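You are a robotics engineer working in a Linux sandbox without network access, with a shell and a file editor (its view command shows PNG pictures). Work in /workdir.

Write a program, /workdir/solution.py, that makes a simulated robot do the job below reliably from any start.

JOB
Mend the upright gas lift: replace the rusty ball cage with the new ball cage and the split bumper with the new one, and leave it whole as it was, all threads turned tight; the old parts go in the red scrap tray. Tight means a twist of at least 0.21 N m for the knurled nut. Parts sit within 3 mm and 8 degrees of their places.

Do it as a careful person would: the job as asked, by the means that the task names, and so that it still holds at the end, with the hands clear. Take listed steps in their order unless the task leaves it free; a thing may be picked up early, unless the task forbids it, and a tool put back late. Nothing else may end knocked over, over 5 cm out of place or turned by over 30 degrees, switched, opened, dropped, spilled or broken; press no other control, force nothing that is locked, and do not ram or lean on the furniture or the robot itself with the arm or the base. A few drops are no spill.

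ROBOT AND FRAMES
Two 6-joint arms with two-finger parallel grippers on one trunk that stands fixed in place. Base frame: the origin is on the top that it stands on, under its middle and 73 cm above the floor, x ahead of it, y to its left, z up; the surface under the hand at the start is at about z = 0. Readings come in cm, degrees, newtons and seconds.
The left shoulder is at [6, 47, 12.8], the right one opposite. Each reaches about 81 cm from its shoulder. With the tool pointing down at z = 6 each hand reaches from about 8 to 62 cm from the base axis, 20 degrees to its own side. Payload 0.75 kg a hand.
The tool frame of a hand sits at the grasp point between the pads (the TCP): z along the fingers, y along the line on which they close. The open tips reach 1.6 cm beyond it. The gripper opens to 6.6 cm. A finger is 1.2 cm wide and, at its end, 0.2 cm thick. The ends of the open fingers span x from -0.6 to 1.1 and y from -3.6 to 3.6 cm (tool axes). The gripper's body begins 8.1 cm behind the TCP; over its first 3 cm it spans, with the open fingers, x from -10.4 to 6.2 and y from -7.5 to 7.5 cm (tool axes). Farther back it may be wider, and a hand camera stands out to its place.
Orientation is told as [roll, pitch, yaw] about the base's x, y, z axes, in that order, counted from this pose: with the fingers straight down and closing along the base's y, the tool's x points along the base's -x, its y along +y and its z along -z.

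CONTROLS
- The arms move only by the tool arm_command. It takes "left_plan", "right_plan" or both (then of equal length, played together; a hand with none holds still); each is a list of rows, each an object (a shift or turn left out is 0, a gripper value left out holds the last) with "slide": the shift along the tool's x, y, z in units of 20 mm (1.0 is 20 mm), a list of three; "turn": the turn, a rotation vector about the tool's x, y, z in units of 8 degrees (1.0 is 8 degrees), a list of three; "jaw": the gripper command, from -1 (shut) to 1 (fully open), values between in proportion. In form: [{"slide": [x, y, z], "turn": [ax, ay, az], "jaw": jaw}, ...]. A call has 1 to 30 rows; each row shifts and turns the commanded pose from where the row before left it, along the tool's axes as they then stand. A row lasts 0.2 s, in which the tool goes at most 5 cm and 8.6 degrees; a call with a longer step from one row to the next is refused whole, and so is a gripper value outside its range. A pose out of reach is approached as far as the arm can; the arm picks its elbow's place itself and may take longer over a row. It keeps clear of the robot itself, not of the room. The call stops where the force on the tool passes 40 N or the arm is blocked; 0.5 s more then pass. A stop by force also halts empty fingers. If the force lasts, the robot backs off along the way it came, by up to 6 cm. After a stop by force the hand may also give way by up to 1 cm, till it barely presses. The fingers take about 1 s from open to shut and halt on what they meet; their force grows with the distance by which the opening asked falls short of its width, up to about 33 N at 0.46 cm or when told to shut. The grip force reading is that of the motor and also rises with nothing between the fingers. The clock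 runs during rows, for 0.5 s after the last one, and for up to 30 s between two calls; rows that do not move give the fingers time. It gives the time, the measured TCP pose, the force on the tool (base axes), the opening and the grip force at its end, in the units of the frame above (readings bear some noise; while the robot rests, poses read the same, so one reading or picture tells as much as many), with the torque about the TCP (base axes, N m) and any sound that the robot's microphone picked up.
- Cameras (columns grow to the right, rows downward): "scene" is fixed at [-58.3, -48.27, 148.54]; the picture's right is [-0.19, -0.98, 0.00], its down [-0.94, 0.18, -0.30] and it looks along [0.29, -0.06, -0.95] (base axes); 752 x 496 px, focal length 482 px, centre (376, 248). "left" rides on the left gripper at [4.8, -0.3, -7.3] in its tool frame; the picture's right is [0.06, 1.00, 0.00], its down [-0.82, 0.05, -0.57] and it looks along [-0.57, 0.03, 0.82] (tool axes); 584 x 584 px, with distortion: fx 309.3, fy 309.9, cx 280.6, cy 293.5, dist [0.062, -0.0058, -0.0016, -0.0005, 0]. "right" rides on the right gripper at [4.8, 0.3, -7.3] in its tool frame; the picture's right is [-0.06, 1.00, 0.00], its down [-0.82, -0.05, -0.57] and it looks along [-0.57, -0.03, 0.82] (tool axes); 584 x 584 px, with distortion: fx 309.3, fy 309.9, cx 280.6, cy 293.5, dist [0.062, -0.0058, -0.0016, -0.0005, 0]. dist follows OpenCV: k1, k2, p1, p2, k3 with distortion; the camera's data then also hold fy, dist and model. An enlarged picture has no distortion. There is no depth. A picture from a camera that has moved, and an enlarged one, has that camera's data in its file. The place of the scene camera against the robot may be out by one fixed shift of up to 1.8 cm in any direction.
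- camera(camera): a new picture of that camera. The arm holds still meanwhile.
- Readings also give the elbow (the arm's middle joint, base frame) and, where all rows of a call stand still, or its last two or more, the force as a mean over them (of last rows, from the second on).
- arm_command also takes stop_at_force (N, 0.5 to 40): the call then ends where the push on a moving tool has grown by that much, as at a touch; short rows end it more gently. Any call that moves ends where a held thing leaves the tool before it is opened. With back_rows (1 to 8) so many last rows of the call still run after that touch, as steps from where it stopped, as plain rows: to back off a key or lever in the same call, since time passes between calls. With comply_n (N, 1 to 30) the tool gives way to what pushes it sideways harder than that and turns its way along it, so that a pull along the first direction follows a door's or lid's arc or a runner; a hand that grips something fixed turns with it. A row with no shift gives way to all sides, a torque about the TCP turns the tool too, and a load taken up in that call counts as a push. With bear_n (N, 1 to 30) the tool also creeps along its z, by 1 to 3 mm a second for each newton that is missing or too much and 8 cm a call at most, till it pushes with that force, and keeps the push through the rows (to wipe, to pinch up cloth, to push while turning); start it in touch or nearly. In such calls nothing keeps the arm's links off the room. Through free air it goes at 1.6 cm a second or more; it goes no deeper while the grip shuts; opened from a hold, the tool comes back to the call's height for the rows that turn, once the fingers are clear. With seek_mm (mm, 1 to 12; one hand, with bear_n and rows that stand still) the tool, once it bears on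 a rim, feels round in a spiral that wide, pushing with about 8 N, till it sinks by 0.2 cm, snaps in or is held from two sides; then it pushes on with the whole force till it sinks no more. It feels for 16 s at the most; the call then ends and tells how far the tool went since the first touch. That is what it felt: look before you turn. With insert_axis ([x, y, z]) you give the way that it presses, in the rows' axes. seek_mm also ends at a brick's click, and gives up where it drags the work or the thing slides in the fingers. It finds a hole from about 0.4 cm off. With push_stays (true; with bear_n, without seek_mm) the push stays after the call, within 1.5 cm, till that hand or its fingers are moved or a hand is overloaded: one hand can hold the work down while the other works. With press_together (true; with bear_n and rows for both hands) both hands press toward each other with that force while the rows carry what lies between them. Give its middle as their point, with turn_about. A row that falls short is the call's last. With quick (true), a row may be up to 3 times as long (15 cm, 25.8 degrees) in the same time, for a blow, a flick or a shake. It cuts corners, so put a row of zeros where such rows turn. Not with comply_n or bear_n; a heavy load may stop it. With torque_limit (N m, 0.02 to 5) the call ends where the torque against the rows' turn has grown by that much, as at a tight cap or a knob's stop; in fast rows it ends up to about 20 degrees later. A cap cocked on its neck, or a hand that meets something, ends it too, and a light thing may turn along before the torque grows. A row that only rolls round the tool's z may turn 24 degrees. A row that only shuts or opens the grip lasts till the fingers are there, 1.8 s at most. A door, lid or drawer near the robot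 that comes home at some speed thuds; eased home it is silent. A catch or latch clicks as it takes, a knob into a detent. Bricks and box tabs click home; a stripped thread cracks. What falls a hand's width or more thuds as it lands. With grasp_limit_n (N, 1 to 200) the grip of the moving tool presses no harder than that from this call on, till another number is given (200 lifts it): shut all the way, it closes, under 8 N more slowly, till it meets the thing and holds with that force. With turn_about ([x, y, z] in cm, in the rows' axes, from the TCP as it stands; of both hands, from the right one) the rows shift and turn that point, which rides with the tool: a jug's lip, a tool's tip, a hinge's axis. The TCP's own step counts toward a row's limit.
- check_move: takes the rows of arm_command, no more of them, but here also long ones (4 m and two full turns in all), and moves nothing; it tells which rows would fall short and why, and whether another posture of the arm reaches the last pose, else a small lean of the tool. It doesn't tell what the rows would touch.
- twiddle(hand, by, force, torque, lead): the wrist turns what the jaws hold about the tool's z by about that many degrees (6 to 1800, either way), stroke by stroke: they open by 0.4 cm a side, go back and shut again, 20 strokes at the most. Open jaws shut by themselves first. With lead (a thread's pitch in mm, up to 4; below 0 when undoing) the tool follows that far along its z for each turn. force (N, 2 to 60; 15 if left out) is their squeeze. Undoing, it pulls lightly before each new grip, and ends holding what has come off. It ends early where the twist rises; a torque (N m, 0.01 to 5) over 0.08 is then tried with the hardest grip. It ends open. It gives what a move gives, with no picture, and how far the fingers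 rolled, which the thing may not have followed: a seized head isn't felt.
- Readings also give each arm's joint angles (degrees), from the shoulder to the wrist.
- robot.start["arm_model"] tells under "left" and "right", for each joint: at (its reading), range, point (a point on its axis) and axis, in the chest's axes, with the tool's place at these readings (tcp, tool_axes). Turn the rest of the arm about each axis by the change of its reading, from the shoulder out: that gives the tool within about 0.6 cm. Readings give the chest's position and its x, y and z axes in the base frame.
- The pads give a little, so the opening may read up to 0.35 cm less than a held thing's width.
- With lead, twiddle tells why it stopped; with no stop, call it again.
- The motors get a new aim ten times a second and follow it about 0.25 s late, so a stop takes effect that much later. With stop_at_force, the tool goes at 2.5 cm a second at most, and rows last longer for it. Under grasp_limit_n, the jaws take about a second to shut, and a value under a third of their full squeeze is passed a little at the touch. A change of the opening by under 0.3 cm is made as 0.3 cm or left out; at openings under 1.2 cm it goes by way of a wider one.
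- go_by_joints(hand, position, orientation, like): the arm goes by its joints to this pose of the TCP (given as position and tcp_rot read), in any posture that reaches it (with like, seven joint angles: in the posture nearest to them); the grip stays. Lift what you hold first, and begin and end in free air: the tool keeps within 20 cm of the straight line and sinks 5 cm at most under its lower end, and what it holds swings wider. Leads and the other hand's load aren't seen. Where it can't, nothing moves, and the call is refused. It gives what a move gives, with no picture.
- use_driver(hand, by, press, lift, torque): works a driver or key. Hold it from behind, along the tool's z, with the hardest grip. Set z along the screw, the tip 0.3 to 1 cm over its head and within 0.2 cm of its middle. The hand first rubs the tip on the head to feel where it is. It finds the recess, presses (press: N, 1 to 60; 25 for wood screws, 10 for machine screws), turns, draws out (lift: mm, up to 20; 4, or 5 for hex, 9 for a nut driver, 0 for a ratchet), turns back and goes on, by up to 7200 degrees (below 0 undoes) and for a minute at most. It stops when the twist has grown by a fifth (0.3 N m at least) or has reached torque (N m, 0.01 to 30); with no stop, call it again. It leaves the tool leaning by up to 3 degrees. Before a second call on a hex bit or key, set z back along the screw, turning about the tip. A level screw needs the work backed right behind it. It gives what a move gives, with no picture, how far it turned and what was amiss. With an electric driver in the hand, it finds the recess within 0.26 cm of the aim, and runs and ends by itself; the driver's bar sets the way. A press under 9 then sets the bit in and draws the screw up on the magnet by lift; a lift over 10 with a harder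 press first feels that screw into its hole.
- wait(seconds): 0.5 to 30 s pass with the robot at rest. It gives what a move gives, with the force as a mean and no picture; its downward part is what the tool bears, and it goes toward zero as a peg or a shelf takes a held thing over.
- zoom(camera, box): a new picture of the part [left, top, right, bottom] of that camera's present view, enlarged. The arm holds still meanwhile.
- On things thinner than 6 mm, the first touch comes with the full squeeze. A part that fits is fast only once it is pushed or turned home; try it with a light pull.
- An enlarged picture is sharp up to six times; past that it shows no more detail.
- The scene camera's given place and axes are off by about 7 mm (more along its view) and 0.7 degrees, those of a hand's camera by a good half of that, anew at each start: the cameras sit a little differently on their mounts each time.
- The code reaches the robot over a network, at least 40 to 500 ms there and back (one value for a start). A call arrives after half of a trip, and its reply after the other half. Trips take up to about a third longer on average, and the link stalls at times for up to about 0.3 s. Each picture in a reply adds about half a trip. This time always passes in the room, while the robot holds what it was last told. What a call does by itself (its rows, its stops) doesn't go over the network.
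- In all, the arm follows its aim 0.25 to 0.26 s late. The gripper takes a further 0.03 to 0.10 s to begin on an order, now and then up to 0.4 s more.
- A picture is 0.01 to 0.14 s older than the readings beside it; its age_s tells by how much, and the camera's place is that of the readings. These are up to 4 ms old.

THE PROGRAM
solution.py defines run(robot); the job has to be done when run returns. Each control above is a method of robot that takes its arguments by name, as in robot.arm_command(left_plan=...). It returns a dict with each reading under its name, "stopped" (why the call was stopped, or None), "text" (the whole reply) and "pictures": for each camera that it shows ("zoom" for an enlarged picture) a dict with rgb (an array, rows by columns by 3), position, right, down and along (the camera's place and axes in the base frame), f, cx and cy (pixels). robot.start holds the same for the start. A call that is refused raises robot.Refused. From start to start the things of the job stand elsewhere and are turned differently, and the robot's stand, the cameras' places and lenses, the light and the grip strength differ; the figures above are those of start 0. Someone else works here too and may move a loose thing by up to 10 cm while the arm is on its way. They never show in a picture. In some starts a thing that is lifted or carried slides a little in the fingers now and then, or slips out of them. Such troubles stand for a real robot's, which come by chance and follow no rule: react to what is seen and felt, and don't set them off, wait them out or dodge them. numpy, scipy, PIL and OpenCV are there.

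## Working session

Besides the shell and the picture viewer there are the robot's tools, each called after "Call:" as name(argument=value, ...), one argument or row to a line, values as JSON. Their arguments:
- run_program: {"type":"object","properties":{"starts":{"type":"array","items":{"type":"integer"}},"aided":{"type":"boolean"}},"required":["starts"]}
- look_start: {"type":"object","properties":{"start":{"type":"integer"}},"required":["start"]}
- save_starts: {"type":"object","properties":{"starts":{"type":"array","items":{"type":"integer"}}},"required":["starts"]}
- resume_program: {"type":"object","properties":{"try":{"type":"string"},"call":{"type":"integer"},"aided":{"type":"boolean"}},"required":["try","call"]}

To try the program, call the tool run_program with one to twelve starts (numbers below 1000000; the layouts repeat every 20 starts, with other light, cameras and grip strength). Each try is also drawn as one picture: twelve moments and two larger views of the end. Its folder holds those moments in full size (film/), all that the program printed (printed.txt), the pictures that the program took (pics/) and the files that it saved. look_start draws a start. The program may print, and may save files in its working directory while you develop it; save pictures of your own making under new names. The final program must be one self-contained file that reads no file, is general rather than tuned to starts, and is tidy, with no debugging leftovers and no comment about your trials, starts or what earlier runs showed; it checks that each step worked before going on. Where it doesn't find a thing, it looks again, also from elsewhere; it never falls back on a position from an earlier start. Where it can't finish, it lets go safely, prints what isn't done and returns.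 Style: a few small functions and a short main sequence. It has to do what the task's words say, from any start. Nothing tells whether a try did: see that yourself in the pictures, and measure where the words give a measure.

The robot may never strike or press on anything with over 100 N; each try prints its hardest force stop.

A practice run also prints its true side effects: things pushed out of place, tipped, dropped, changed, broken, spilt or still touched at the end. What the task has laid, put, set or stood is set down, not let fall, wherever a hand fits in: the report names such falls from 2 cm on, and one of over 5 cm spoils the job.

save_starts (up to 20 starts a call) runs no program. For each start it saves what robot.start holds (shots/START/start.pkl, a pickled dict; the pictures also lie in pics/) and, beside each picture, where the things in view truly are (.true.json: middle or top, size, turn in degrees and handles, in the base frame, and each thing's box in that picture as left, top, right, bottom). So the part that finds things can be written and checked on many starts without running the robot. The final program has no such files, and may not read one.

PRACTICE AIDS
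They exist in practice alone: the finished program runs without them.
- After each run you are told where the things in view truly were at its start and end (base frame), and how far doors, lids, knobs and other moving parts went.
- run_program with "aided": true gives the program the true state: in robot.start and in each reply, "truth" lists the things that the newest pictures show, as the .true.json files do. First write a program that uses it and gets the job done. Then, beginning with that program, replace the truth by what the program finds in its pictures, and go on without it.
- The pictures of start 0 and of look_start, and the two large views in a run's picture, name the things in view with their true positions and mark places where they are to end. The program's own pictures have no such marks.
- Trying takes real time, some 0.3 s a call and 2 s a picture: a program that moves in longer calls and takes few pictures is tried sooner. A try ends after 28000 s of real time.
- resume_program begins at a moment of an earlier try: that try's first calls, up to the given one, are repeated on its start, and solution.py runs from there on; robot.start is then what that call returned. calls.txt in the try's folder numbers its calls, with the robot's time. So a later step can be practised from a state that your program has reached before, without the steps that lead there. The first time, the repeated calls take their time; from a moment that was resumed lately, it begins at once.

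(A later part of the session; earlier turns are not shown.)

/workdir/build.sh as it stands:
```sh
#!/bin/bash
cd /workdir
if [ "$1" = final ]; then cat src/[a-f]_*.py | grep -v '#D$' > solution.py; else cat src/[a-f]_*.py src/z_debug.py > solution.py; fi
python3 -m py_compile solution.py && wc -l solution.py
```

```bash
cd /workdir && cat src/d_arm.py src/e_bench.py
```

```text
class Arm:
    """One arm: its kinematics, the calibration of its joints and camera, and motion against joint friction."""

    FRICTION = np.array([0.28, 0.58, 0.45, 0.15, 0.15, 0.4])

    def __init__(self, robot, hand):
        self.robot, self.hand = robot, hand
        model, chest = robot.start["arm_model"][hand], np.array(robot.start["chest position"])
        self.home = np.array(model["at"])[JOINTS]
        self.pivots = np.array(model["point"])[JOINTS] + chest
        self.hinges = np.array(model["axis"])[JOINTS]
        self.home_pose = np.array(model["tcp"]) + chest, Rotation.from_matrix(np.array(model["tool_axes"]).T).as_matrix()
        self.shoulder = self.pivots[1]
        self.side = np.sign(self.shoulder[1])
        self.offset = np.zeros(6)
        self.sag = np.array([0, -0.35, -0.05, 0.2, 0, 0])
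        self.board = np.zeros(3, np.float32)
        self.part = self.last_part = self.hold = None
        self.hold_seen = False
        self.read(robot.start)
        self.aim, self.wanted = self.angles, self.axes
        picture = robot.start["pictures"][hand]
        lens = Rotation.from_matrix(np.array([picture["right"], picture["down"], picture["along"]]).T).as_matrix()
        self.mount = self.axes.T @ (picture["position"] - self.place), self.axes.T @ lens

    def forward(self, angles):
        axes, shift, hinges, pivots = np.eye(3), np.zeros(3), [], []
        for hinge, pivot, turn in zip(self.hinges, self.pivots, spin(self.hinges * (angles - self.home)[:, None])):
            hinges.append(axes @ hinge)
            pivots.append(axes @ pivot + shift)
            shift, axes = shift + axes @ (pivot - turn @ pivot), axes @ turn
        place = axes @ self.home_pose[0] + shift
        jacobian = np.vstack([np.radians(np.cross(hinges, place - np.array(pivots))).T, np.array(hinges).T])
        return place, axes @ self.home_pose[1], jacobian

    def inverse(self, place, axes, angles):
        for _ in range(40):
            at, frame, jacobian = self.forward(angles)
            miss = np.r_[place - at, turn_between(frame, axes)]
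            if abs(miss).max() < 1e-4:
                return angles
            step = np.linalg.lstsq(jacobian, miss, rcond=None)[0]
            angles = angles + step * min(1, 15 / abs(step).max())
        raise Setback("a place is out of the arm's reach")

    def within_reach(self, place, axes):
        """This place, drawn in toward the shoulder as far as the arm needs."""
        wrist = place - WRIST * axes[:, 2] - self.shoulder
        share = np.sqrt(REACH ** 2 - wrist[2] ** 2) / np.hypot(*wrist[:2])
        return place - np.r_[wrist[:2], 0] * max(0, 1 - share)

    def wrist_angles(self, place, axes):
        """How far the wrist bends in this pose, and the last joint's angle, anticlockwise from above."""
        wrist = self.within_reach(place, axes) - WRIST * axes[:, 2] - self.shoulder
        droop = np.degrees(np.arccos(np.linalg.norm(wrist) / 2 / LINK))
        forearm = axes.T @ spin(np.cross(UP, wrist) / np.hypot(*wrist[:2]) * droop) @ wrist
        return bearing([forearm[2], np.hypot(*forearm[:2])]), bearing(-forearm)

    def reaches(self, place, axes):
        """Whether the arm can take this pose and rise from it, with the wrist in its range and clear of the trunk."""
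        bends, rolls = np.transpose([self.wrist_angles(at, axes) for at in (place, np.r_[place[:2], 28])])
        return (np.allclose(self.within_reach(place, axes), place) and level_distance(place, WRIST * axes[:, 2]) > 13
                and 30 < bends.min() and bends.max() < 122 and abs(rolls).max() < STROKE - 10)

    def read(self, reply):
        self.reply = reply
        self.angles = np.array(reply[self.hand + "_joint angles"])[JOINTS]
        if self.angles[2] > 20:  # the tool's pose reads finer than the joints, but tells little of a straight elbow
            self.angles = self.inverse(np.array(reply[self.hand + "_position"]), attitude(*reply[self.hand + "_tcp_rot"]), self.angles)
        self.place, self.axes = self.forward(self.angles + self.offset)[:2]
        self.gap, self.twist = reply[self.hand + "_finger_gap"], reply[self.hand + "_moment"][2]

    def command(self, rows, aim, **options):
        """Plays rows that lead to these joint aims. Returns why the call was stopped, or None."""
        try:
            self.read(self.robot.arm_command(**{self.hand + "_plan": rows}, **options))
        except self.robot.Refused as why:
            raise Setback(f"a move was refused ({why})") from why
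        self.aim = self.angles if self.reply["stopped"] else aim
        return self.reply["stopped"]

    def send(self, aims):
        """Plays a list of joint aims as rows."""
        for first in range(0, len(aims), 30):
            rows, (place, axes, _) = [], self.forward(self.aim)
            for aim in aims[first:first + 30]:
                at, frame, _ = self.forward(aim)
                rows.append({"slide": (axes.T @ (at - place) / 2).tolist(), "turn": (axes.T @ turn_between(axes, frame) / 8).tolist()})
                place, axes = at, frame
            if self.command(rows, aim):
                raise Setback(self.reply["stopped"])

    def move(self, place, axes=None, step=2.5, learn=True):
        """Goes in a straight line, leading each joint by its friction."""
        self.wanted = self.wanted if axes is None else axes
        turn = turn_between(self.axes, self.wanted)
        count = int(np.ceil(max(np.linalg.norm(place - self.place) / step, np.linalg.norm(turn) / 6, 1)))
        shares = np.arange(1, count + 1) / count
        if count > 2:
            shares = np.r_[shares[:-1], 1 - 0.5 / count, 1 - 0.15 / count, 1]
        path, angles = [], self.angles + self.offset
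        for share in shares:
            angles = self.inverse(self.place + share * (place - self.place), spin(share * turn) @ self.axes, angles)
            path.append(angles - self.offset)
        start, anchor, way, aims = self.angles, self.angles, np.zeros(6), []
        for angles in path:
            moving = abs(angles - anchor) > 0.08
            way, anchor = np.where(moving, np.sign(angles - anchor), way), np.where(moving, angles, anchor)
            aims.append(angles + self.sag + way * self.FRICTION)
        self.send(aims + aims[-1:])
        if learn:
            self.sag = self.sag + 0.4 * ((way != 0) & (abs(self.angles - start) > 0.3)) * np.clip(path[-1] - self.angles, -0.6, 0.6)

    def settle(self, place, sideways=0.06, upward=0.1):
        """Nudges the three big joints till the tool is at the place and stays there with them relaxed. False if it doesn't."""
        sag, relaxed = self.sag, False
        for _ in range(14):
            miss = place - self.place
            there = np.hypot(*miss[:2]) < sideways * (1 + relaxed / 2) and abs(miss[2]) < upward * (1 + relaxed / 2)
            if there and relaxed:
                return True
            jacobian = self.forward(self.angles + self.offset)[2]
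            nudge = np.r_[np.linalg.solve(jacobian[:3, :3], miss), 0, 0, 0] * (not there)
            way = np.sign(nudge) * (abs(nudge) > [0.04, 0.08, 0.1, 1, 1, 1])
            goal, relaxed = self.angles + nudge * abs(way), there
            self.send([np.r_[(goal + self.sag + way * self.FRICTION)[:3], self.aim[3:]]] * 2)
            self.sag = self.sag + 0.4 * abs(way) * np.clip(goal - self.angles, -0.4, 0.4)
        P('   unsettled', place - self.place)  #D
        self.sag = sag
        return False

    def roll(self, angle, step=23.9, **options):
        """Turns the last joint alone to this angle, anticlockwise from above. Returns why it was stopped, or None."""
        start = self.side * self.aim[5]
        count = int(np.ceil(abs(angle - start) / step)) or 1
        rows = [{"turn": [0, 0, (start - angle) / count / 8]}] * count
        stopped = self.command(rows, np.r_[self.aim[:5], self.side * angle], **options)
        self.wanted = self.wanted @ spin(UP * (start - self.side * self.aim[5]))
        return stopped

    def jaws(self, gap, force=200):
        if gap == 0 or abs(gap - self.gap) > 0.2:
            for _ in range(3):
                if not self.command([{"jaw": min(1.0, 2 * gap / OPEN - 1)}], self.aim, grasp_limit_n=force):
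                    break

    def grips(self, part):
        return abs(self.gap + 0.12 - 2 * part.radius) < 0.35

    def take(self, part, place):
        """Notes that the fingers hold this part at this place, square between them."""
        frame, part.axes = spin(UP * yaw_of(self.axes)) @ spin([0, part.tilt(), 0]), LEVEL
        self.part = self.last_part = part
        self.hold = self.axes.T @ (place - self.place) * [1, 0, 1], self.axes.T @ frame

    def holding_at(self, place, axes):
        """The tool pose with this attitude's yaw that stands the held part here, as upright as the hand's bulk allows."""
        tilt, heading = self.held_tilt(), spin(UP * yaw_of(axes))
        leaning, short = attitude(pitch=-tilt), spin([0, max(0, tilt - self.part.leeway), 0])
        axes = heading @ short @ righting(leaning @ self.hold[1][:, 2]) @ leaning
        rise = self.part.radius * short[0, 2] + self.part.height * max(0, -short[2, 2])
        return place + rise * UP - axes @ self.hold[0], axes

    def held_tilt(self):
        """How far the held part's top is turned away from the camera's side."""
        return bearing(self.hold[1][::2, 2] * [-1, 1]) + 90

    def held_place(self):
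        return self.place + self.axes @ self.hold[0]

    def hang(self):
        """How far the held part reaches beyond the fingertips."""
        return np.linalg.norm(self.hold[0]) - TIP if self.part else 0

    def holds_well(self, part):
        """Whether the fingers were seen to hold this part about straight, and deep enough."""
        return self.part is part and self.hold_seen and self.hang() < part.grip + 0.8 and abs(self.held_tilt()) < 10

    def see_held(self, view):
        """Measures how the part lies in the fingers, where it may have slid or tipped, and masks it in the picture."""
        part, self.hold_seen = self.part, False
        if not self.grips(part):
            raise Setback(part.name + " has left the fingers")
        slides = np.arange(-1, part.height - self.hang() + 0.6, 0.25)
        pads = np.array([PAD, 0, TIP - 0.6])
        for slips, tip in (([0], 0), *((slides, tip) for tip in (0, -5, 5, -10, 10, -20, 20, -30, 30))):
            tipped = self.axes @ spin([0, tip, 0])
            starts = [self.place + self.axes @ pads + tipped @ (self.hold[0] - pads + [0, 0, slip]) for slip in slips]
            place, axes, match = best_fit(view, part.shape, starts, tipped @ self.hold[1], [0.15, 3, 0.01, 1, 1, 0.5])
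            P('   held', part.name, self.axes.T @ (place - self.place), 'lean', (self.axes.T @ axes)[:, 2] * 57.3, match, len(slips), tip)  #D
            if match > (0.8 if len(slips) == 1 else 0.6):
                break
        else:
            raise Setback(part.name + " lies askew in the fingers")
        self.hold, self.hold_seen = (self.axes.T @ (place - self.place), self.axes.T @ axes), True
        rim = RIM * (part.radius + 0.1)
        corners = view.project(place + np.vstack([rim, rim + part.height * UP]) @ axes.T)
        cv2.fillConvexPoly(view.masked, cv2.convexHull(corners.round().astype(np.int32)), 255)

    def lift(self, height, step):
        """Raises the held part till it is seen to be at this height."""
        for _ in range(3):
            self.move(self.within_reach(self.place + (height - self.held_place()[2]) * UP, self.wanted), step=step)
            self.see_held(self.look())
            if self.held_place()[2] > height - 0.7:
                return

    def look(self):
        picture = self.robot.camera(camera=self.hand)["pictures"][self.hand]
        view = View(picture, self.place + self.axes @ self.mount[0], self.axes @ self.mount[1], self.board)
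        edges = [start + at[:, None] * way for start, way, at in finger_edges(self.gap, np.linspace(0, 7, 8))]
        for outer, tip, inner in (edges[:3], edges[3:]):
            corners = view.project(self.place + np.vstack([outer[::-1], tip[:1], inner]) @ self.axes.T)
            cv2.fillPoly(view.masked, [corners.round().astype(np.int32)], 255)
        view.masked = cv2.dilate(view.masked, np.ones((5, 5), np.uint8))
        return view

    def calibrate_camera(self):
        """Finds where the camera sits against the open fingers, from their outline in its picture."""
        view = self.look()
        view.masked[:] = 0
        edges = finger_outline(self.gap)
        shifts = grid((1.4, 0.1), (1.2, 0.1), (1.4, 0.2)) @ self.axes.T
        place = self.place + shifts[best_shift(view, lambda eye: edges, self.place, self.axes, shifts)]
        place, axes, match = fit(view, lambda eye: edges, place, self.axes, [0.8] * 3 + [1] * 3, (5, 3, 2, 2))
        P(self.hand, 'mount', match, axes.T @ (view.eye - place))  #D
        if match > 0.8:
            self.mount = axes.T @ (view.eye - place), axes.T @ view.axes
        return match > 0.8

    def calibrate_joints(self, sights, known):
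        """Finds the joint offsets that make all sights (angles, point, axis) agree on one point of an upright axis."""
        def misses(guess):
            parts = [guess[:6] / [0.8, 0.8, 0.8, 3, 3, 3]] + ([] if known is None else [(guess[6:] - known) / 0.2])
            for angles, point, axis in sights:
                place, axes, _ = self.forward(angles + guess[:6])
                parts += [(place + axes @ point - guess[6:]) / 0.07, (axes @ axis)[:2] / np.radians(0.15)]
            return np.concatenate(parts)

        place, axes, _ = self.forward(sights[0][0] + self.offset)
        found = least_squares(misses, np.r_[self.offset, place + axes @ sights[0][1]], loss="soft_l1").x
        P(self.hand, 'cal', found, 'res %.2f' % abs(misses(found)[6:]).max())  #D
        self.offset = found[:6]
        self.read(self.reply)
        return found[6:]


class Part:
    """A ring-shaped part: its shape, how high the fingertips take it, its height on the stand, and its top's tone."""

    def __init__(self, name, shape, grip, seat, tone, worn=False):
        self.name, self.shape, self.grip, self.seat, self.tone, self.worn = name, shape, grip, seat, np.array(tone), worn
        self.radius, self.middle, self.height = shape[0][0], np.mean(shape[0][1:3]), shape[0][2]
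        self.opening = min(OPEN, 2 * self.radius + 1.4)
        self.squeeze = 8 if shape is BUMPER else 200
        self.hollow = self.height - 0.5 if shape is TUBE else 0
        self.berth = HANDOVER if worn else (-7, 29) if shape is TUBE else (2, 13)
        self.leeway = 75 if shape is TUBE else 48  # how far the hand may lean as it sets the part down
        self.place, self.axes = None, LEVEL

    def tilt(self):
        return bearing([self.axes[2, 2], np.hypot(*self.axes[:2, 2])])

    def either_way_up(self, place, axes):
        """This pose, and its reverse if the part's two ends differ."""
        return [(place, axes), (place + 2 * self.middle * axes[:, 2], axes @ spin([0, 180, 0]))][:len(self.shape)]

    def seated(self):
        return [(radius, low + self.seat, high + self.seat, *rest) for radius, low, high, *rest in self.shape]

    def grasp(self, place, axes):
        """The tool pose in which the fingers take the part at this place."""
        tips, axis = self.grip * UP, self.axes[:, 2]
        if self.tilt() > 12:
            tips = (self.middle + 0.3 * self.hollow) * axis - (0.15 + 0.2 * self.radius * np.hypot(*axis[:2])) * UP
        return place + tips + 0.45 * abs(axes[2, 0]) * UP - axes @ [PAD / 2 if self.shape is NUT else PAD, 0, TIP], axes

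    def spot(self, view, place, axes, span, rise=0.5, least=0.55):
        """Notes the part's pose if the picture shows it, glinting or not, within the span of this one; else it is lost."""
        level = abs(axes[2, 2]) > 0.9999
        fits = [locate(view, self.shape, at, span, 0.01 if level else 3, rise, frame) for at, frame in self.either_way_up(place, axes)]
        place, axes, match = fits[-1] if fits[-1][2] > fits[0][2] + 0.05 else fits[0]
        off = level * (top_tone(view, self.shape, place, axes) - self.tone)
        P('   spotted?', self.name, place, axes[:, 2], np.array([f[2] for f in fits]), 'tone', off + self.tone, 'dist %.0f' % np.linalg.norm(place - view.eye)) if match > .7 or span != .4 else 0  #D
        shown = match > least and -0.6 < off[0] < 0.9 and np.linalg.norm(off[1:]) < 0.22
        self.place, self.axes = (place, axes) if shown else (None, LEVEL)

    def fallen_at(self, view, middle):
        """The pose, leaning or on its side, in which the part best fits the picture round this point."""
        step, tilts = (6, (81, 90, 99)) if self.shape is TUBE else (20, (-55, -25, 0, 25, 55, 90))
        frames = [spin(UP * heading) @ spin([0, tilt, 0]) for heading in range(-80, 100, step) for tilt in tilts]
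        fits = (locate(view, self.shape[:1], middle - self.middle * axes[:, 2], 1.2 * self.radius, 3, 1, axes) for axes in frames)
        return max(fits, key=lambda found: found[2])[:2]


def clearance(place, axes, gap, discs):
    """The room between the hand in this pose and each of these discs (x, y, z, radius)."""
    x, y, z = ((discs[:, :3] - place) @ axes).T
    rise = TIP + 0.8 - z
    fingers = [0.13 + 0.39 * rise, 0.82 + 0.19 * rise, gap / 2 + 0.38 + 0.476 * rise]
    back, front, side = np.where(rise > 9.7, [[10.4], [6.2], [7.5]], fingers)
    room = np.hypot(np.maximum(0, np.maximum(-back - x, x - front)), np.maximum(0, abs(y) - side)) - discs[:, 3]
    return np.where(rise > 0, room, 9)


class Bench:
    """What is known of the work place: where the stand, the tray, the loose parts and the bare board are."""

    CELL = 0.25

    def __init__(self, robot, stack, loose):
        self.fitter, self.helper = Arm(robot, "left"), Arm(robot, "right")
        self.stack, self.loose = list(stack), list(loose)
        self.stand = self.tray = self.busy = None
        self.bare = False

    def other(self, arm):
        return self.helper if arm is self.fitter else self.fitter

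    def shape(self, parts=None):
        return STAND + [drum for part in self.stack[:parts] for drum in part.seated()]

    def lying(self, but=None):
        return [part for part in self.loose if part.place is not None and part is not but]

    def obstacles(self, but=None):
        """Discs (x, y, z, radius) that fill the stand and the loose parts."""
        things = [(part.place, part.axes[:, 2], part.shape) for part in self.lying(but)] + [(self.stand, UP, self.shape())]
        return np.array([[*(place + z * axis + radius * np.hypot(*axis[:2]) * UP), radius] for place, axis, shape in things
                         for radius, low, high, *_ in shape for z in np.arange(high, low, -1.0)])

    def cells(self, chosen):
        """The places on the board of every other chosen cell of its plan."""
        cells = np.argwhere(chosen[::2, ::2]) * 2 * self.CELL + [span[0] for span in WORKSPACE]
        return np.c_[cells, np.full(len(cells), self.stand[2])]

    def approach(self, arm, part, place, tilt=0, pose=None):
        """A tool pose in which the arm can hold the part at this place, clear of the others and of pegs and the like; or None."""
        discs, clutter = self.obstacles(but=part), self.cells(~self.bare)
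        discs = discs[(discs[:, 2] > place[2] + 0.3) | (level_distance(discs, place) > discs[:, 3])]
        clutter = clutter[abs(level_distance(clutter, place) - part.radius - 3) < 2.1]
        clutter = np.c_[clutter + 2 * UP, np.full(len(clutter), 0.2)]
        on_side, costs = 12 < part.tilt() < 168, []
        for turn in range(-16, 17, 8) if on_side else range(-170, 190, 10):
            at, axes = (pose or part.grasp)(place, attitude(0, tilt, turn + on_side * bearing(part.axes[:, 2])))
            if arm.reaches(at + 4 * UP, axes) and clearance(at, axes, part.opening, discs).min() > 1 - abs(tilt) / 60:
                cramped = 0 if on_side else np.maximum(0, 0.7 - clearance(at, axes, part.opening, clutter)).sum()
                costs.append((cramped + abs(turn) / 40, (at, axes)))
        return min(costs, key=lambda cost: cost[0], default=(0, None))[1]

    def use(self, arm):
        """Gives this arm the room: the other one goes aside."""
        if arm is not self.busy:
            self.rest(self.other(arm))
            self.busy = arm

    def rest(self, arm):
        self.travel(arm, np.array([arm.shoulder[0] + 16, arm.shoulder[1] * 0.72, 27]), attitude())

    def travel(self, arm, place, axes):
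        """Goes up, across and down; over the stand's height unless the low way is clear."""
        hang = arm.hang() * UP
        height, turn = max(arm.place[2], place[2]), np.linalg.norm(turn_between(arm.axes, axes))
        way, discs = np.linspace([*arm.place[:2], height], [*place[:2], height], 25), self.obstacles()
        if turn > 35 or any(clearance(at - hang, turned, OPEN, discs).min() < 2 for at in way for turned in (arm.axes, axes)):
            height = max(height, self.stand[2] + ROD_TIP + TIP + hang[2] + 1.3)
        if height > arm.place[2] + 0.5:
            arm.move(arm.within_reach(np.r_[arm.place[:2], height], arm.wanted))
        _, roll = arm.wrist_angles(place, axes)
        if abs(roll - arm.side * arm.angles[5]) > 80:
            arm.roll(roll)
        if height > place[2] + 0.5:
            arm.move(arm.within_reach(np.r_[place[:2], height], axes), axes)
        arm.move(arm.within_reach(place, axes), axes)

    def sight_stand(self, view):
        """Notes the stand's rough place if it shows anywhere in this picture. Returns whether it does."""
        foot = green_foot(view)
        place, _, match = (None, None, 0) if foot is None else first_sight(view, self.shape(), foot)
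        if match > 0.5:
            self.stand = place
        return match > 0.5

    def find_stand(self):
        """Finds the stand roughly, and gives its work to the nearer arm."""
        for yaw in (None, 60, -60):
            for arm in (self.fitter, self.helper):
                if yaw:
                    arm.move(np.array([22, arm.side * 20, 29]), attitude(yaw=yaw))
                if self.sight_stand(arm.look()):
                    if level_distance(self.helper.shoulder, self.stand) < level_distance(self.fitter.shoulder, self.stand):
                        self.fitter, self.helper = self.helper, self.fitter
                    return
        raise Setback("the stand is nowhere to be seen")

    def calibrate(self, arm):
        """Calibrates the camera on the fingers, then the joints on the upright stand."""
        self.use(arm)
        axes = attitude(yaw=0 if arm is self.fitter else bearing(self.stand - arm.shoulder))
        known = None if arm is self.fitter else self.stand + 12 * UP
        stand, sights, mounted = self.stand, [], False
        for back, aside, height in ((2, 0, 28), (4, 6, 24), (4, -5, 24), (1, 0, 23.5), (3, 3, 27), (0, -3, 26), (6, 0, 25)):
            arm.move(arm.within_reach(stand + axes @ [back, aside, -height], axes), axes)
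            mounted = mounted or arm.calibrate_camera()
            view = arm.look()
            place, frame, match = fit(view, solid(self.shape()), stand, LEVEL, [1, 1, 0.01, 1, 1, 1], (14, 8, 5, 3, 2, 2))
            if not sights or match < 0.7:
                place, frame, match = first_sight(view, self.shape(), stand)
            P(arm.hand, 'sight', place, turn_between(LEVEL, frame), match)  #D
            if mounted and match > 0.65:
                sights.append((arm.angles, arm.axes.T @ (place + 12 * frame[:, 2] - arm.place), arm.axes.T @ frame[:, 2]))
                stand = arm.calibrate_joints(sights, known) - 12 * UP
                around = view.project(place + 7.5 * RIM)[None]
                arm.board = np.median((view.tones(around) + view.board)[view.sees(around)], axis=0)
            if len(sights) == 4:
                self.stand = stand if known is None else self.stand
                return
        raise Setback(f"the {arm.hand} camera doesn't show the stand and the fingers well enough")

    def views(self, arm):
        """Pictures of this arm's side of the bench, from one place after another."""
        self.use(arm)
        for ahead, aside, yaw in ((-6, 17, 0), (8, 15, 0), (-15, 5, 0), (-3, 17, 80), (-3, 17, -80), (-15, 28, 0), (8, 32, 0)):
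            self.travel(arm, self.stand + [ahead, arm.side * aside, 23], attitude(yaw=yaw))
            yield arm.look()

    def lost(self):
        return [part for part in self.loose if part.place is None and part not in (self.fitter.part, self.helper.part)]

    def missing(self):
        return [part.name for part in self.lost()] + ["the scrap tray"] * (self.tray is None)

    def unclaimed(self, view, point):
        return all(view.apart(point, part.place + part.height * part.axes[:, 2]) > 1.5 for part in self.lying())

    def note(self, view):
        """Notes the bare board, and whatever is missing and shows in this picture."""
        self.bare = self.bare | bare_board(view, self.stand[2], self.CELL)
        self.tray = self.tray or red_tray(view, self.stand[2] + 3)
        for part in self.lost():
            for _, middle in circles(view, part.radius, self.stand[2] + part.height):
                if self.unclaimed(view, middle):
                    part.spot(view, middle - part.height * UP, LEVEL, span=0.4, rise=1.5, least=0.72)
                    if part.place is not None and -1.7 < part.place[2] - self.stand[2] < 2.5:
                        break
                    part.place = None

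    def find_fallen(self, part, views):
        """Notes the pose of a part that has fallen over, if several of these pictures agree on one."""
        found = [(*patch, view) for view in views for patch in patches(view, part.tone, part.radius, self.stand[2] + part.radius - 0.5)
                 if self.unclaimed(view, patch[1])]
        best = 0.6
        for _, middle, seen_in in sorted(found, key=lambda patch: -patch[0])[:8]:
            for place, axes in part.either_way_up(*part.fallen_at(seen_in, middle)):
                support = sum(max(0, locate(view, part.shape, place, 1, 3, 1, axes)[2] - 0.6) for view in views)
                P('   fallen?', part.name, place, axes[:, 2], support)  #D
                if support > best and self.unclaimed(seen_in, place + part.height * axes[:, 2]):
                    best, part.place, part.axes = support, place, axes

    def search(self):
        """Looks round till nothing is missing."""
        seen = []
        for arm in (self.busy, self.other(self.busy)):
            views = self.views(arm)
            while self.missing() and (view := next(views, None)):
                self.note(view)
                seen.append(view)
        for part in self.lost():
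            self.find_fallen(part, seen)
        if self.missing():
            raise Setback(" and ".join(self.missing()) + " cannot be found")

    def free_spot(self, arm, wish, taker):
        """A roomy spot of bare board near the wish, where the arm can put its part and the taker can get it."""
        part, room = arm.part, cv2.distanceTransform(self.bare.astype(np.uint8), cv2.DIST_L2, 3) * self.CELL
        spots, room = self.cells(room >= 0), room[::2, ::2].ravel()
        free = (room > part.radius + 0.8) & (level_distance(spots, self.stand) > 11.5)
        for disc in self.obstacles():
            free &= level_distance(spots, disc) > part.radius + disc[3] + 2.5
        cost = level_distance(spots, wish) + 6 * np.maximum(0, 3.6 - room)
        for spot in spots[free][np.argsort(cost[free])]:
            pose = self.approach(arm, part, spot, pose=arm.holding_at)
            if pose and self.approach(taker, part, spot):
                return spot, pose[1]
        raise Setback("there is no free spot for " + part.name)

    def in_tray(self, place):
        middle, along = self.tray
        return abs((place - middle) @ along) < 6.5 and abs((place - middle) @ np.cross(UP, along)) < 4.5

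    def see_stand(self, view, span=0, least=0.6, parts=None):
        """Measures the stand's place anew, within the span. Returns whether the picture shows it well enough."""
        place, _, match = locate(view, self.shape(parts), self.stand, span, lean=0.1)
        P('   stand', place, match)  #D
        if match > least:
            self.stand = place
        return match > least

    def check_stand(self, view):
        """Measures the stand's place, if need be without its top part. If it isn't there, looks for it from farther back."""
        if not (self.see_stand(view) or self.see_stand(view, 1.5, 0.55) or self.see_stand(view, 1.5, 0.75, parts=-1)):
            arm = self.fitter
            arm.move(arm.within_reach(arm.place + [-4, 0, 4], arm.wanted))
            self.sight_stand(arm.look())
            raise Setback("the stand is not where it was")

    def see_nut(self, view, nut):
        """Measures the nut's height on the rod, and by it the stand's place. Returns whether the nut is there."""
        fits = [locate(view, nut.shape, self.stand + height * UP, span=0.6) for height in np.linspace(SHOULDER, THREAD_START, 3)]
        place, _, match = max(fits, key=lambda found: found[2])
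        P('   nut', place - self.stand - SHOULDER * UP, match)  #D
        if match > 0.6:
            nut.seat = place[2] - self.stand[2]
            self.stand = place - nut.seat * UP
        return match > 0.6

    def on_top(self, view, part):
        """Whether the stack ends with this part."""
        if part.shape is NUT:
            return self.see_nut(view, part)
        over = stack_height(view, part.radius, self.stand) - part.seat - part.height
        P('   on top', part.name, over)  #D
        return -0.25 < over < 0.42
```

```bash
cd /workdir && cat src/f_job.py src/z_debug.py
```

```text
def shut_on(arm, part, place, axes, deeper=0):
    """Lowers the open fingers round the part at this place and shuts them."""
    target = part.grasp(place, axes)[0] - deeper * UP
    arm.move(target + 0.35 * UP, axes, step=0.8)
    for _ in range(2):
        arm.jaws(part.opening)
        arm.settle(target, 0.1, 0.07)
        arm.jaws(0, part.squeeze)
        S(arm, 'shut ' + part.name); T(part); P('      off', arm.place - target)  #D
        if abs(arm.place[2] - target[2]) < 0.22 * min(part.height, 2):
            break
    if not arm.grips(part):
        raise Setback("the fingers missed " + part.name)
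    arm.take(part, place)


def let_go(arm, rise):
    """Opens the fingers and draws them up."""
    part, arm.part = arm.part, None
    arm.jaws(part.opening)
    arm.move(arm.within_reach(arm.place + rise * UP, arm.wanted), step=1.5)


def view_stand(bench):
    """Brings the fingers over the rod, measures the stand, and returns the picture."""
    arm = bench.fitter
    bench.use(arm)
    bench.travel(arm, bench.stand + [PAD, 0, ROD_TIP + TIP + 1.5], attitude())
    view = arm.look()
    bench.check_stand(view)
    return view


def lift_off(bench, part):
    """Takes the topmost part off the rod. If the next one comes with it, both go back."""
    arm = bench.fitter
    arm.jaws(part.opening)
    if not bench.on_top(view_stand(bench), part):
        raise Setback(part.name + " is not on top of the stack")
    shut_on(arm, part, bench.stand + part.seat * UP, attitude())
    bench.loose.append(bench.stack.pop())
    arm.lift(bench.stand[2] + ROD_TIP + 1.5, step=0.6)
    view = look_beside(bench)
    if part.radius < 2 and bench.stack and not bench.on_top(view, bench.stack[-1]):
        thread_on(bench, part.seat, below=part.seat - bench.stack[-1].seat)
        let_go(arm, ROD_TIP + 1.5 - part.seat)
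        part.grip += 0.08
        raise Setback(part.name + " did not come off alone")


def pick_up(bench, arm, part, axes):
    """Picks up a loose part, looking at it twice on the way down."""
    bench.use(arm)
    arm.jaws(part.opening)
    for height, span in ((4, 1.5), (1.2, 0.3)):
        over = arm.within_reach(part.grasp(part.place, axes)[0] + (part.height - part.grip + height) * UP, axes)
        bench.travel(arm, over, axes) if height > 2 else arm.move(over)
        view, tilt = arm.look(), part.tilt()
        part.spot(view, part.place, part.axes, span)
        if part.place is None or abs(part.tilt() - tilt) > 20:
            bench.note(view)
            raise Setback(part.name + " does not lie as it did")
    place, part.place = part.place, None
    shut_on(arm, part, place, axes, deeper=0.18)
    arm.lift(place[2] + 4.5, step=1)


def set_down(bench, arm, spot, axes):
    """Stands the held part on a spot. Unless it lies well in the fingers, the hand feels its way down."""
    part = arm.part
    bench.travel(arm, *arm.holding_at(spot + 4.5 * UP, axes))
    with suppress(Setback):
        arm.see_held(arm.look())
    sure = arm.holds_well(part)
    for height in (0.8, 0, 0) if sure else np.linspace(4, 0, 9):
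        if not arm.grips(part):
            raise Setback(part.name + " has left the fingers")
        target, axes = arm.holding_at(spot + height * UP, axes)
        if arm.place[2] > target[2] + 0.15:
            arm.move(target, axes, step=1.5 if height else 0.3, learn=sure and height > 0)
        if arm.place[2] > target[2] + 1:
            break
    S(arm, 'down ' + part.name); T(part)  #D
    if sure and arm.place[2] > target[2] + 0.55:
        raise Setback("something lies where " + part.name + " was to go")
    part.place = spot
    let_go(arm, part.height - arm.hang() + 3)


def park(bench, arm, taker):
    """Sets the held part down on the bare board, where the taker can get it."""
    ahead, aside = arm.part.berth if arm is bench.fitter else HANDOVER
    set_down(bench, arm, *bench.free_spot(arm, bench.stand + [ahead, aside * bench.fitter.side, 0], taker))


def fetch(bench, arm, part):
    """Gets a loose part well into this arm's fingers. If it has fallen over or lies awkwardly, it is first stood elsewhere."""
    for _ in range(6):
        bench.search()
        if arm.holds_well(part):
            return
        if bench.busy.part:
            park(bench, bench.busy, arm)
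        tilts = sorted(range(-48, 37, 12), key=lambda tilt: abs(tilt - round(part.tilt() / 5)))
        ways = ((who, pose) for tilt in tilts for who in (arm, bench.other(arm)) if (pose := bench.approach(who, part, part.place, tilt)))
        who, (_, axes) = next(ways, (None, (None, None)))
        if who is None:
            break
        pick_up(bench, who, part, axes)
    raise Setback(part.name + " cannot be picked up")


def take_off(bench, part):
    """Takes a part off the stand and parks it."""
    if part in bench.stack:
        (unscrew if part.shape is NUT else lift_off)(bench, part)
    if bench.fitter.part:
        park(bench, bench.fitter, bench.helper if part.worn else bench.fitter)
    bench.search()


def lay_in_tray(bench, part):
    """Lays a loose part in one end of the tray."""
    arm = bench.helper
    fetch(bench, arm, part)
    middle, along = bench.tray
    along = along * np.sign(along[1])
    spot = middle + (2 if part.shape is CAGE else -2) * along - 2.6 * UP
    bench.travel(arm, spot + [1, 0, 13], attitude())
    if not red_round(arm.look(), spot):
        bench.tray = None
        raise Setback("the scrap tray is not where it was")
    set_down(bench, arm, spot, attitude(yaw=bearing(along) - 90))


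def scrap(bench, part):
    """Sees to it that a loose part lies in the tray."""
    arm = bench.helper
    bench.search()
    if part.place is None or not bench.in_tray(part.place):
        lay_in_tray(bench, part)
    bench.use(arm)
    bench.travel(arm, part.place + [0.5, 0, 7], attitude())
    view = arm.look()
    part.spot(view, part.place, part.axes, 0.8)
    if part.place is None or not red_round(view, part.place):
        part.place = bench.tray = None
        raise Setback(part.name + " is not in the scrap tray")


def look_beside(bench):
    """Holds the part beside the rod's tip, measures both, and returns the picture."""
    arm = bench.fitter
    aside = (3.2 + arm.part.radius) * arm.side
    bench.travel(arm, *arm.holding_at(bench.stand + [0, aside, ROD_TIP + 1.5], attitude()))
    view = arm.look()
    arm.see_held(view)
    bench.check_stand(view)
    return view


def line_up(bench, below):
    """Brings the held part in line with the rod, this much more than just over its tip."""
    arm = bench.fitter
    arm.move(*arm.holding_at(bench.stand + (ROD_TIP + below + 0.7) * UP, attitude()), step=1)
    for looks in range(4):
        view = arm.look()
        arm.see_held(view)
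        bench.see_stand(view)
        target, axes = arm.holding_at(bench.stand + (ROD_TIP + below + 0.25) * UP, attitude())
        if looks and level_distance(arm.place, target) < 0.12:
            break
        arm.move(target, axes)
        arm.settle(target, 0.06, 0.15)
    S(arm, 'lined up %d' % looks); T(arm.part)  #D


def slide_down(bench, end):
    """Slides the held part down the rod to this height in short steps. Where it catches, it is lifted and centred anew."""
    arm = bench.fitter
    start = arm.held_place()[2] - bench.stand[2]
    for height in np.linspace(start, end, int(abs(start - end) / 0.7) + 2)[1:]:
        target = centred = arm.holding_at(bench.stand + height * UP, attitude())[0]
        if arm.held_place()[2] - bench.stand[2] > SHOULDER and level_distance(arm.place, target) > 0.08:
            arm.settle(np.r_[target[:2], arm.place[2]], 0.05, 0.15)
        for nudge in np.vstack([0 * UP, 0.1 * RIM[::18], 0 * UP]):
            arm.move(target, step=0.3, learn=False)
            P('     lower %.2f' % height, (target - centred)[:2], arm.place - target, arm.reply[arm.hand + '_contact_force'])  #D
            if arm.place[2] < target[2] + 0.4:
                break
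            target = centred + nudge
            over = np.r_[target[:2], arm.place[2] + 0.3]
            arm.move(over, learn=False)
            arm.settle(over, 0.05, 0.15)
        else:
            T(arm.part)  #D
            raise Setback(arm.part.name + " sticks on the rod")


def thread_on(bench, seat, below=0):
    """Slides the held part onto the rod and down to this height, checking in stages that it stays put in the fingers."""
    arm, part = bench.fitter, bench.fitter.part
    line_up(bench, below)
    for stage in (ROD_TIP - 0.7 - part.hollow, SHOULDER - 0.7 - part.hollow, seat, seat):
        if arm.held_place()[2] - bench.stand[2] > seat + 0.25:
            slide_down(bench, max(stage, seat))
            arm.see_held(arm.look())
            T(part)  #D
    if arm.held_place()[2] - bench.stand[2] > seat + 0.5:
        raise Setback(part.name + " does not go home")
    bench.loose.remove(part)
    bench.stack.append(part)


def bring_on(bench, part, seat):
    """Fetches a loose part and slides it down the rod to this height."""
    fetch(bench, bench.fitter, part)
    look_beside(bench)
    if not bench.fitter.holds_well(part):
        raise Setback(part.name + " has slid in the fingers")
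    thread_on(bench, seat)


def check_seated(bench, part):
    """Looks whether the part sits on top of the stack; if not, it counts as lost."""
    if not bench.on_top(view_stand(bench), part):
        bench.loose.append(bench.stack.pop())
        bench.fitter.last_part = part
        raise Setback(part.name + " does not sit in its place")


def put_on(bench, part):
    """Fits a loose part and sees that it sits."""
    if part not in bench.stack:
        bring_on(bench, part, part.seat + 0.05)
        let_go(bench.fitter, ROD_TIP + 1.5 - part.seat - part.grip)
    check_seated(bench, part)


def grip_nut(bench, nut, angle, firm=False):
    """Takes the nut afresh with the last joint at this angle.
    It is held near the wrist's axis for long strokes, or firmly in the middle of the pads for short ones."""
    arm = bench.fitter
    arm.jaws(nut.opening)
    arm.roll(angle)
    if not bench.see_nut(arm.look(), nut):
        raise Setback(nut.name + " is not where it was")
    target = bench.stand + (nut.seat + nut.grip + TIP) * UP - (PAD if firm else PAD / 2) * arm.axes[:, 0]
    if arm.place[2] > target[2] + 0.6 or np.hypot(*arm.axes[:2, 2]) > 0.04:
        arm.move(target + 0.3 * UP, righting(-arm.axes[:, 2]) @ arm.axes, step=0.8)
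    arm.settle(target, 0.065, 0.14)
    arm.jaws(0)
    S(arm, 'grip nut, rise %.2f firm %d' % (nut.seat - SHOULDER, firm)); T(nut); NUTX(bench, nut)  #D
    if not arm.grips(nut):
        raise Setback("the fingers missed " + nut.name)


def turn_nut(bench, nut, angle, step, **options):
    """Turns the gripped nut till the last joint is at this angle. Returns whether the turn was stopped."""
    arm = bench.fitter
    stopped = arm.roll(angle, step, **options)
    S(arm, '   turned %d' % angle); abs(angle) > 140 and NUTX(bench, nut)  #D
    if not arm.grips(nut) or level_distance(arm.place, bench.stand) > 0.8:
        raise Setback("the fingers slid off " + nut.name)
    return bool(stopped)


def draw_nut(bench, nut):
    """Draws the nut up with a light grip. Returns whether it came."""
    arm = bench.fitter
    arm.take(nut, bench.stand + nut.seat * UP)
    arm.jaws(0, force=6)
    with suppress(Setback):
        arm.move(arm.place + 1.6 * UP, step=0.4, learn=False)
    arm.jaws(0)
    if arm.grips(nut):
        with suppress(Setback):
            arm.see_held(arm.look())
        if arm.held_place()[2] - bench.stand[2] > nut.seat + 0.6:
            bench.loose.append(bench.stack.pop())
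            return True
    arm.part = None
    return False


def unscrew(bench, nut):
    """Breaks the nut loose, turns it off the rod stroke by stroke, and lifts it."""
    arm = bench.fitter
    arm.jaws(nut.opening)
    check_seated(bench, nut)
    grip_nut(bench, nut, 0, firm=True)
    turn_nut(bench, nut, 30, step=3)
    for strokes in range(12):
        bench.see_nut(arm.look(), nut)
        if (nut.seat > THREAD_START or strokes > 7) and draw_nut(bench, nut):
            return
        grip_nut(bench, nut, -STROKE)
        turn_nut(bench, nut, STROKE, step=15, torque_limit=0.2)
    raise Setback("the nut does not come off")


def run_down(bench, nut, idle):
    """Turns the nut on by long strokes till it resists, noting what the twist reads while it runs free."""
    arm = bench.fitter
    for _ in range(10):
        grip_nut(bench, nut, STROKE)
        for angle in np.linspace(STROKE, 20 - STROKE, 4)[1:]:
            if turn_nut(bench, nut, angle, step=6, torque_limit=0.14) or arm.twist > np.median(idle) + 0.13:
                return
            idle.append(arm.twist)
    raise Setback("the nut does not run down")


def tighten(bench, nut, idle):
    """Turns the nut on by short, firm strokes till it is tight. False if it runs free instead."""
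    arm = bench.fitter
    for angle in (60, 40) * 6:
        grip_nut(bench, nut, angle, firm=True)
        for _ in range(10):
            turn_nut(bench, nut, arm.side * arm.aim[5] - 2.5, step=3)
            if arm.twist > idle + TIGHT:
                return True
        if arm.twist < idle + 0.07:
            break
    return False


def screw_on(bench, nut):
    """Sets the nut on the rod, runs it down, turns it tight, and sees that it sits."""
    arm, idle = bench.fitter, [0.15] * 3
    if nut in bench.stack:
        check_seated(bench, nut)
    else:
        bring_on(bench, nut, THREAD_START)
        arm.part = None
        S(arm, 'nut set'); T(nut)  #D
        turn_nut(bench, nut, 20 - STROKE, step=10, torque_limit=0.2)
    for _ in range(6):
        run_down(bench, nut, idle)
        if tighten(bench, nut, np.median(idle)):
            T(nut); P('TIGHT idle', np.median(idle))  #D
            arm.jaws(nut.opening)
            arm.move(arm.place + 2.5 * UP, step=1)
            check_seated(bench, nut)
            if nut.seat < SHOULDER + 0.25:
                return
            unscrew(bench, nut)
            break
    raise Setback("the nut does not turn tight on its seat")


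def recover(bench):
    """After a setback: draws the busy hand up, and looks whether a part that it lost has slid down the rod."""
    arm = bench.busy
    part = arm.last_part
    if not (arm.part and arm.grips(part)):
        arm.part = None
        arm.jaws(min(OPEN, max(4, arm.gap + 1.4)))
    on_rod = level_distance(arm.place, bench.stand) < 2
    height = bench.stand[2] + ROD_TIP + TIP + 1.3 + arm.hang() if on_rod else arm.place[2] + 2
    arm.move(arm.within_reach(np.r_[arm.place[:2], height], arm.wanted), step=0.8)
    if part in bench.lost() and arm is bench.fitter and bench.on_top(view_stand(bench), part):
        bench.loose.remove(part)
        bench.stack.append(part)


def persist(bench, step, part):
    """Does a step, and tries it again after a setback."""
    for left in range(5, -1, -1):
        try:
            P('STEP', step.__name__, part.name)  #D
            return step(bench, part)
        except Setback as why:
            P('SETBACK #%d' % REC.n, why)  #D
            if not left:
                raise
            with suppress(Setback):
                recover(bench)


def stand_clear(bench):
    """Sets down whatever is still held, and draws both hands aside."""
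    if bench.busy:
        with suppress(Setback):
            recover(bench)
        with suppress(Setback):
            if bench.busy.part:
                park(bench, bench.busy, bench.busy)
        with suppress(Setback):
            bench.rest(bench.busy)


def get_ready(bench):
    """Finds the stand, calibrates both arms on it, and takes stock of the bench."""
    bench.find_stand()
    for arm in (bench.fitter, bench.helper):
        bench.calibrate(arm)
        bench.note(next(bench.views(arm)))
    bench.search()
    P([(p.name, p.place) for p in bench.loose], bench.tray); cv2.imwrite('dbg/bare.png', bench.bare.astype(np.uint8) * 255)  #D


def run(robot):
    old_bumper = Part("the split bumper", BUMPER, 0.7, 12.5, [-0.25, 0.09, 0.23], worn=True)
    new_bumper = Part("the new bumper", BUMPER, 0.7, 12.5, [-0.12, -0.03, -0.72])
    lower_washer = Part("the lower washer", WASHER, 0.28, 14.3, [-0.3, 0.11, 0.24])
    old_cage = Part("the rusty ball cage", CAGE, 0.3, 14.9, [-0.6, -0.32, 0], worn=True)
    new_cage = Part("the new ball cage", CAGE, 0.2, 14.9, [0.28, 0.1, 0.24])
    upper_washer = Part("the upper washer", WASHER, 0.28, 15.7, [-0.3, 0.11, 0.24])
    tube = Part("the outer tube", TUBE, 7.4, 6.0, [-1.3, 0.11, 0.27])
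    nut = Part("the knurled nut", NUT, 0.28, 16.8, [-1.15, -0.17, -0.76])
    bench = Bench(robot, [old_bumper, lower_washer, old_cage, upper_washer, tube, nut], [new_bumper, new_cage])
    steps = [(take_off, nut), (take_off, tube), (take_off, upper_washer), (take_off, old_cage), (scrap, old_cage),
             (take_off, lower_washer), (take_off, old_bumper), (scrap, old_bumper), (put_on, new_bumper),
             (put_on, lower_washer), (put_on, new_cage), (put_on, upper_washer), (put_on, tube), (screw_on, nut),
             (scrap, old_cage), (scrap, old_bumper)]
    try:
        get_ready(bench)
        while steps:
            persist(bench, *steps[0])
            steps.pop(0)
    except Exception as why:
        P('GAVE UP', traceback.format_exc())  #D
        print(f"Stopped, as {why}. Not done:", ", ".join(f"{step.__name__.replace('_', ' ')} {part.name}" for step, part in steps))
    stand_clear(bench)
    P('END', 't%.0f' % bench.fitter.reply['time'], len(steps))  #D


# ---------------------------------------------------------------- development harness
import pickle, time, traceback, os
from PIL import Image
np.set_printoptions(precision=2, suppress=True, linewidth=220)
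OUT = open('out.txt', 'w')
def P(*a):
    print(' '.join(' '.join(str(x).split()) if isinstance(x, np.ndarray) else ('%.2f' % x if isinstance(x, float) else str(x)) for x in a), file=OUT, flush=True)
class Rec:
    def __init__(s, robot):
        s.r = robot; s.start = robot.start; s.Refused = robot.Refused; s.log = [('start', {}, robot.start)]; s.n = 0; s.truth = {}
        s.note(robot.start)
    def note(s, o):
        s.now = [t for t in o.get('truth', []) if 'centre' in t]
        for t in o.get('truth', []):
            if 'centre' in t: s.truth[t['name']] = t
    def __getattr__(s, n):
        def f(**k):
            o = getattr(s.r, n)(**k); s.n += 1; s.note(o)
            s.log.append((n, k, {a: b for a, b in o.items() if a != 'pictures'}))
            if o.get('stopped'): P('  #%d' % s.n, n, 'STOPPED', o['stopped'])
            extra = [a for a in o if not a.startswith(('left', 'right', 'chest')) and a not in ('stopped', 'text', 'time', 'truth', 'pictures', 'taken', 'stops so far') and not a.startswith('stopped in')]
            if extra and n != 'zoom': P('  #%d' % s.n, n, {a: o[a] for a in extra})
            return o
        return f
B = []
TN = {'the split bumper': 'split bumper', 'the new bumper': 'new bumper', 'the rusty ball cage': 'rusty ball cage', 'the new ball cage': 'new ball cage', 'the outer tube': 'outer tube', 'the knurled nut': 'knurled nut', 'the lower washer': 'bearing washer', 'the upper washer': 'bearing washer'}
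def T(part):
    if REC.now: P('      truth', [(t['centre'], t['yaw'], t['tilt']) for t in REC.now if t['name'] == TN[part.name]], 'stand', [(t['centre'], t['yaw'], t['tilt']) for t in REC.now if t['name'] == 'piston stand'])
def S(arm, tag=''):
    r = arm.reply
    P(tag, '#%d' % REC.n, 't%.0f' % r['time'], arm.hand[0], arm.place, turn_between(TOOL_DOWN, arm.axes).round(1), 'gap', arm.gap, 'F', r[arm.hand + '_contact_force'], 'Mz', r[arm.hand + '_moment'][2])
os.makedirs('dbg', exist_ok=True)
def NUTX(bench, nut):
    arm = bench.fitter; view = arm.look()
    place, _, match = locate(view, nut.shape, bench.stand + nut.seat * UP, 0.4)
    P('      nut in tool', arm.axes.T @ (place - arm.place), match)
_fit = fit; NFIT = [0]; DRAW = [True]
def fit(view, model, place, axes, spread, *a, **k):
    out = _fit(view, model, place, axes, spread, *a, **k)
    if DRAW[0] and out[2] > .4:
        if not hasattr(view, 'im'): view.im = view.rgb.copy(); view.im[view.masked > 0, 2] = 90; view.name = 'dbg/%03d.jpg' % REC.n
        pts, tg = model(out[1].T @ (view.eye - out[0]))
        px, nr = view.normals(out[0] + pts @ out[1].T, tg @ out[1].T)
        t, g, seen = view.edges(px, nr, 2)
        for u, ok, s in zip(px, (np.linalg.norm(t - px, axis=1) < 1) & (g > .012), seen):
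            if 0 <= u[0] < view.im.shape[1] - 1 and 0 <= u[1] < view.im.shape[0] - 1:
                view.im[int(u[1] + .5), int(u[0] + .5)] = (0, 0, 255) if not s else (0, 255, 0) if ok else (255, 0, 0)
        Image.fromarray(view.im).save(view.name, quality=92, subsampling=0)
    return out
import re
def hook(owner, name, when, action, before=False):
    inner = owner[name] if isinstance(owner, dict) else getattr(owner, name); done = []
    def f(*a, **k):
        if before and not done and when(*a, **k): done.append(1); P('FAULT', name); action(*a)
        out = inner(*a, **k)
        if not before and not done and when(*a, **k): done.append(1); P('FAULT', name); action(*a)
        return out
    owner.__setitem__(name, f) if isinstance(owner, dict) else setattr(owner, name, f)
def drop(arm):
    arm.jaws(arm.gap + 0.9); arm.command([{}] * 2, arm.aim); arm.jaws(0)
def fail(*a): raise Setback('injected')
def held(arm, name): return arm.part is not None and name in arm.part.name
def carry_drop(bench, arm, spot, axes):
    arm.move(arm.place + 0.7 * (spot - arm.place) * [1, 1, 0]); drop(arm)
def faults():
    m = re.search(r'start(\d+)', os.getcwd()); n = int(m.group(1)) if m else 0
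    P('cwd', os.getcwd())
    if not 200 <= n < 300: return
    G = globals(); k = (n - 200) % 12
    low = lambda name: hook(Arm, 'lift', lambda arm, h, **k: held(arm, name) and h < 10, lambda arm, *a: drop(arm))
    if k == 0: hook(G, 'turn_nut', lambda b, nut, angle, **k: angle == STROKE and nut.seat > 17.42, fail)
    if k == 1:
        hook(G, 'draw_nut', lambda b, nut: b.fitter.part is nut, lambda b, *a: drop(b.fitter))
        hook(G, 'turn_nut', lambda b, nut, angle, **k: -50 < angle < -30, fail)
    if k == 2: hook(G, 'look_beside', lambda b: held(b.fitter, 'upper'), lambda b: drop(b.fitter))
    if k == 3: hook(G, 'set_down', lambda b, arm, *a: held(arm, 'split'), carry_drop, True)
    if k == 4: low('new bumper')
    if k == 5: low('new ball')
    if k == 6: low('nut')
    if k == 7: hook(G, 'line_up', lambda b, *a: held(b.fitter, 'lower'), lambda b, *a: drop(b.fitter))
    if k == 8: hook(G, 'set_down', lambda b, arm, *a: held(arm, 'rusty') and arm is b.helper, lambda b, arm, *a: drop(arm), True)
    if k == 9: hook(G, 'set_down', lambda b, arm, *a: held(arm, 'nut'), carry_drop, True)
    if k == 10: hook(G, 'set_down', lambda b, arm, *a: held(arm, 'lower'), carry_drop, True)
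    if k == 11: low('tube')
faults()
_run = run
def run(robot):
    global REC
    REC = Rec(robot)
    try: _run(REC)
    except Exception: P(traceback.format_exc()); raise
    finally: pickle.dump(REC.log, open('log.pkl', 'wb'))
```

```bash
cd /workdir && ./build.sh && python3 dev/lint.py; cat dev/sum.sh; ls dev; ls runs | tail -30
```

```text
1401 solution.py
long outline 29
long fit 25
long run 24
unused local carry_drop bench
unused local carry_drop axes
unused const B
unused const NFIT
undefined set()
defs 147 max width 295
#!/bin/bash
n=${1:-$(ls runs | tail -1 | cut -c1-3)}
for d in runs/${n}_*; do echo "== $d $(grep -E '^END' $d/out.txt)"; grep -E "FAULT|SETBACK|STOPPED|GAVE|Error" $d/out.txt | grep -v "torque grew" | awk '!(/held thing left/ && substr($1,2)+0<140)' | cut -c1-140; done
B.py
a2.py
a3.py
a4.py
a5.py
a6.py
base.py
cal.pkl
campose.py
cl.py
core.py
debug.py
e1.py
e2.py
e3.py
e4.py
e5.py
e6.py
ed.py
f1.py
f2.py
jl.py
kin.py
kin_part.py
lint.py
load.py
low.py
nx.py
nz.py
off1.py
replay.py
slides.py
startposes.py
sum.sh
tl.py
tones.py
top1.py
vis0.py
vw.py
x0.py
032_start417
032_start418
032_start419
032_start420
032_start422
032_start428
038_start414
038_start5005
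038_start5006
038_start5021
038_start5022
038_start5026
038_start5046
038_start5047
038_start5072
038_start5074
038_start5075
038_start5076
039_start6000
039_start6001
039_start6002
039_start6003
039_start6004
039_start6005
039_start6006
039_start6007
039_start6008
039_start6009
039_start6010
039_start6011
```

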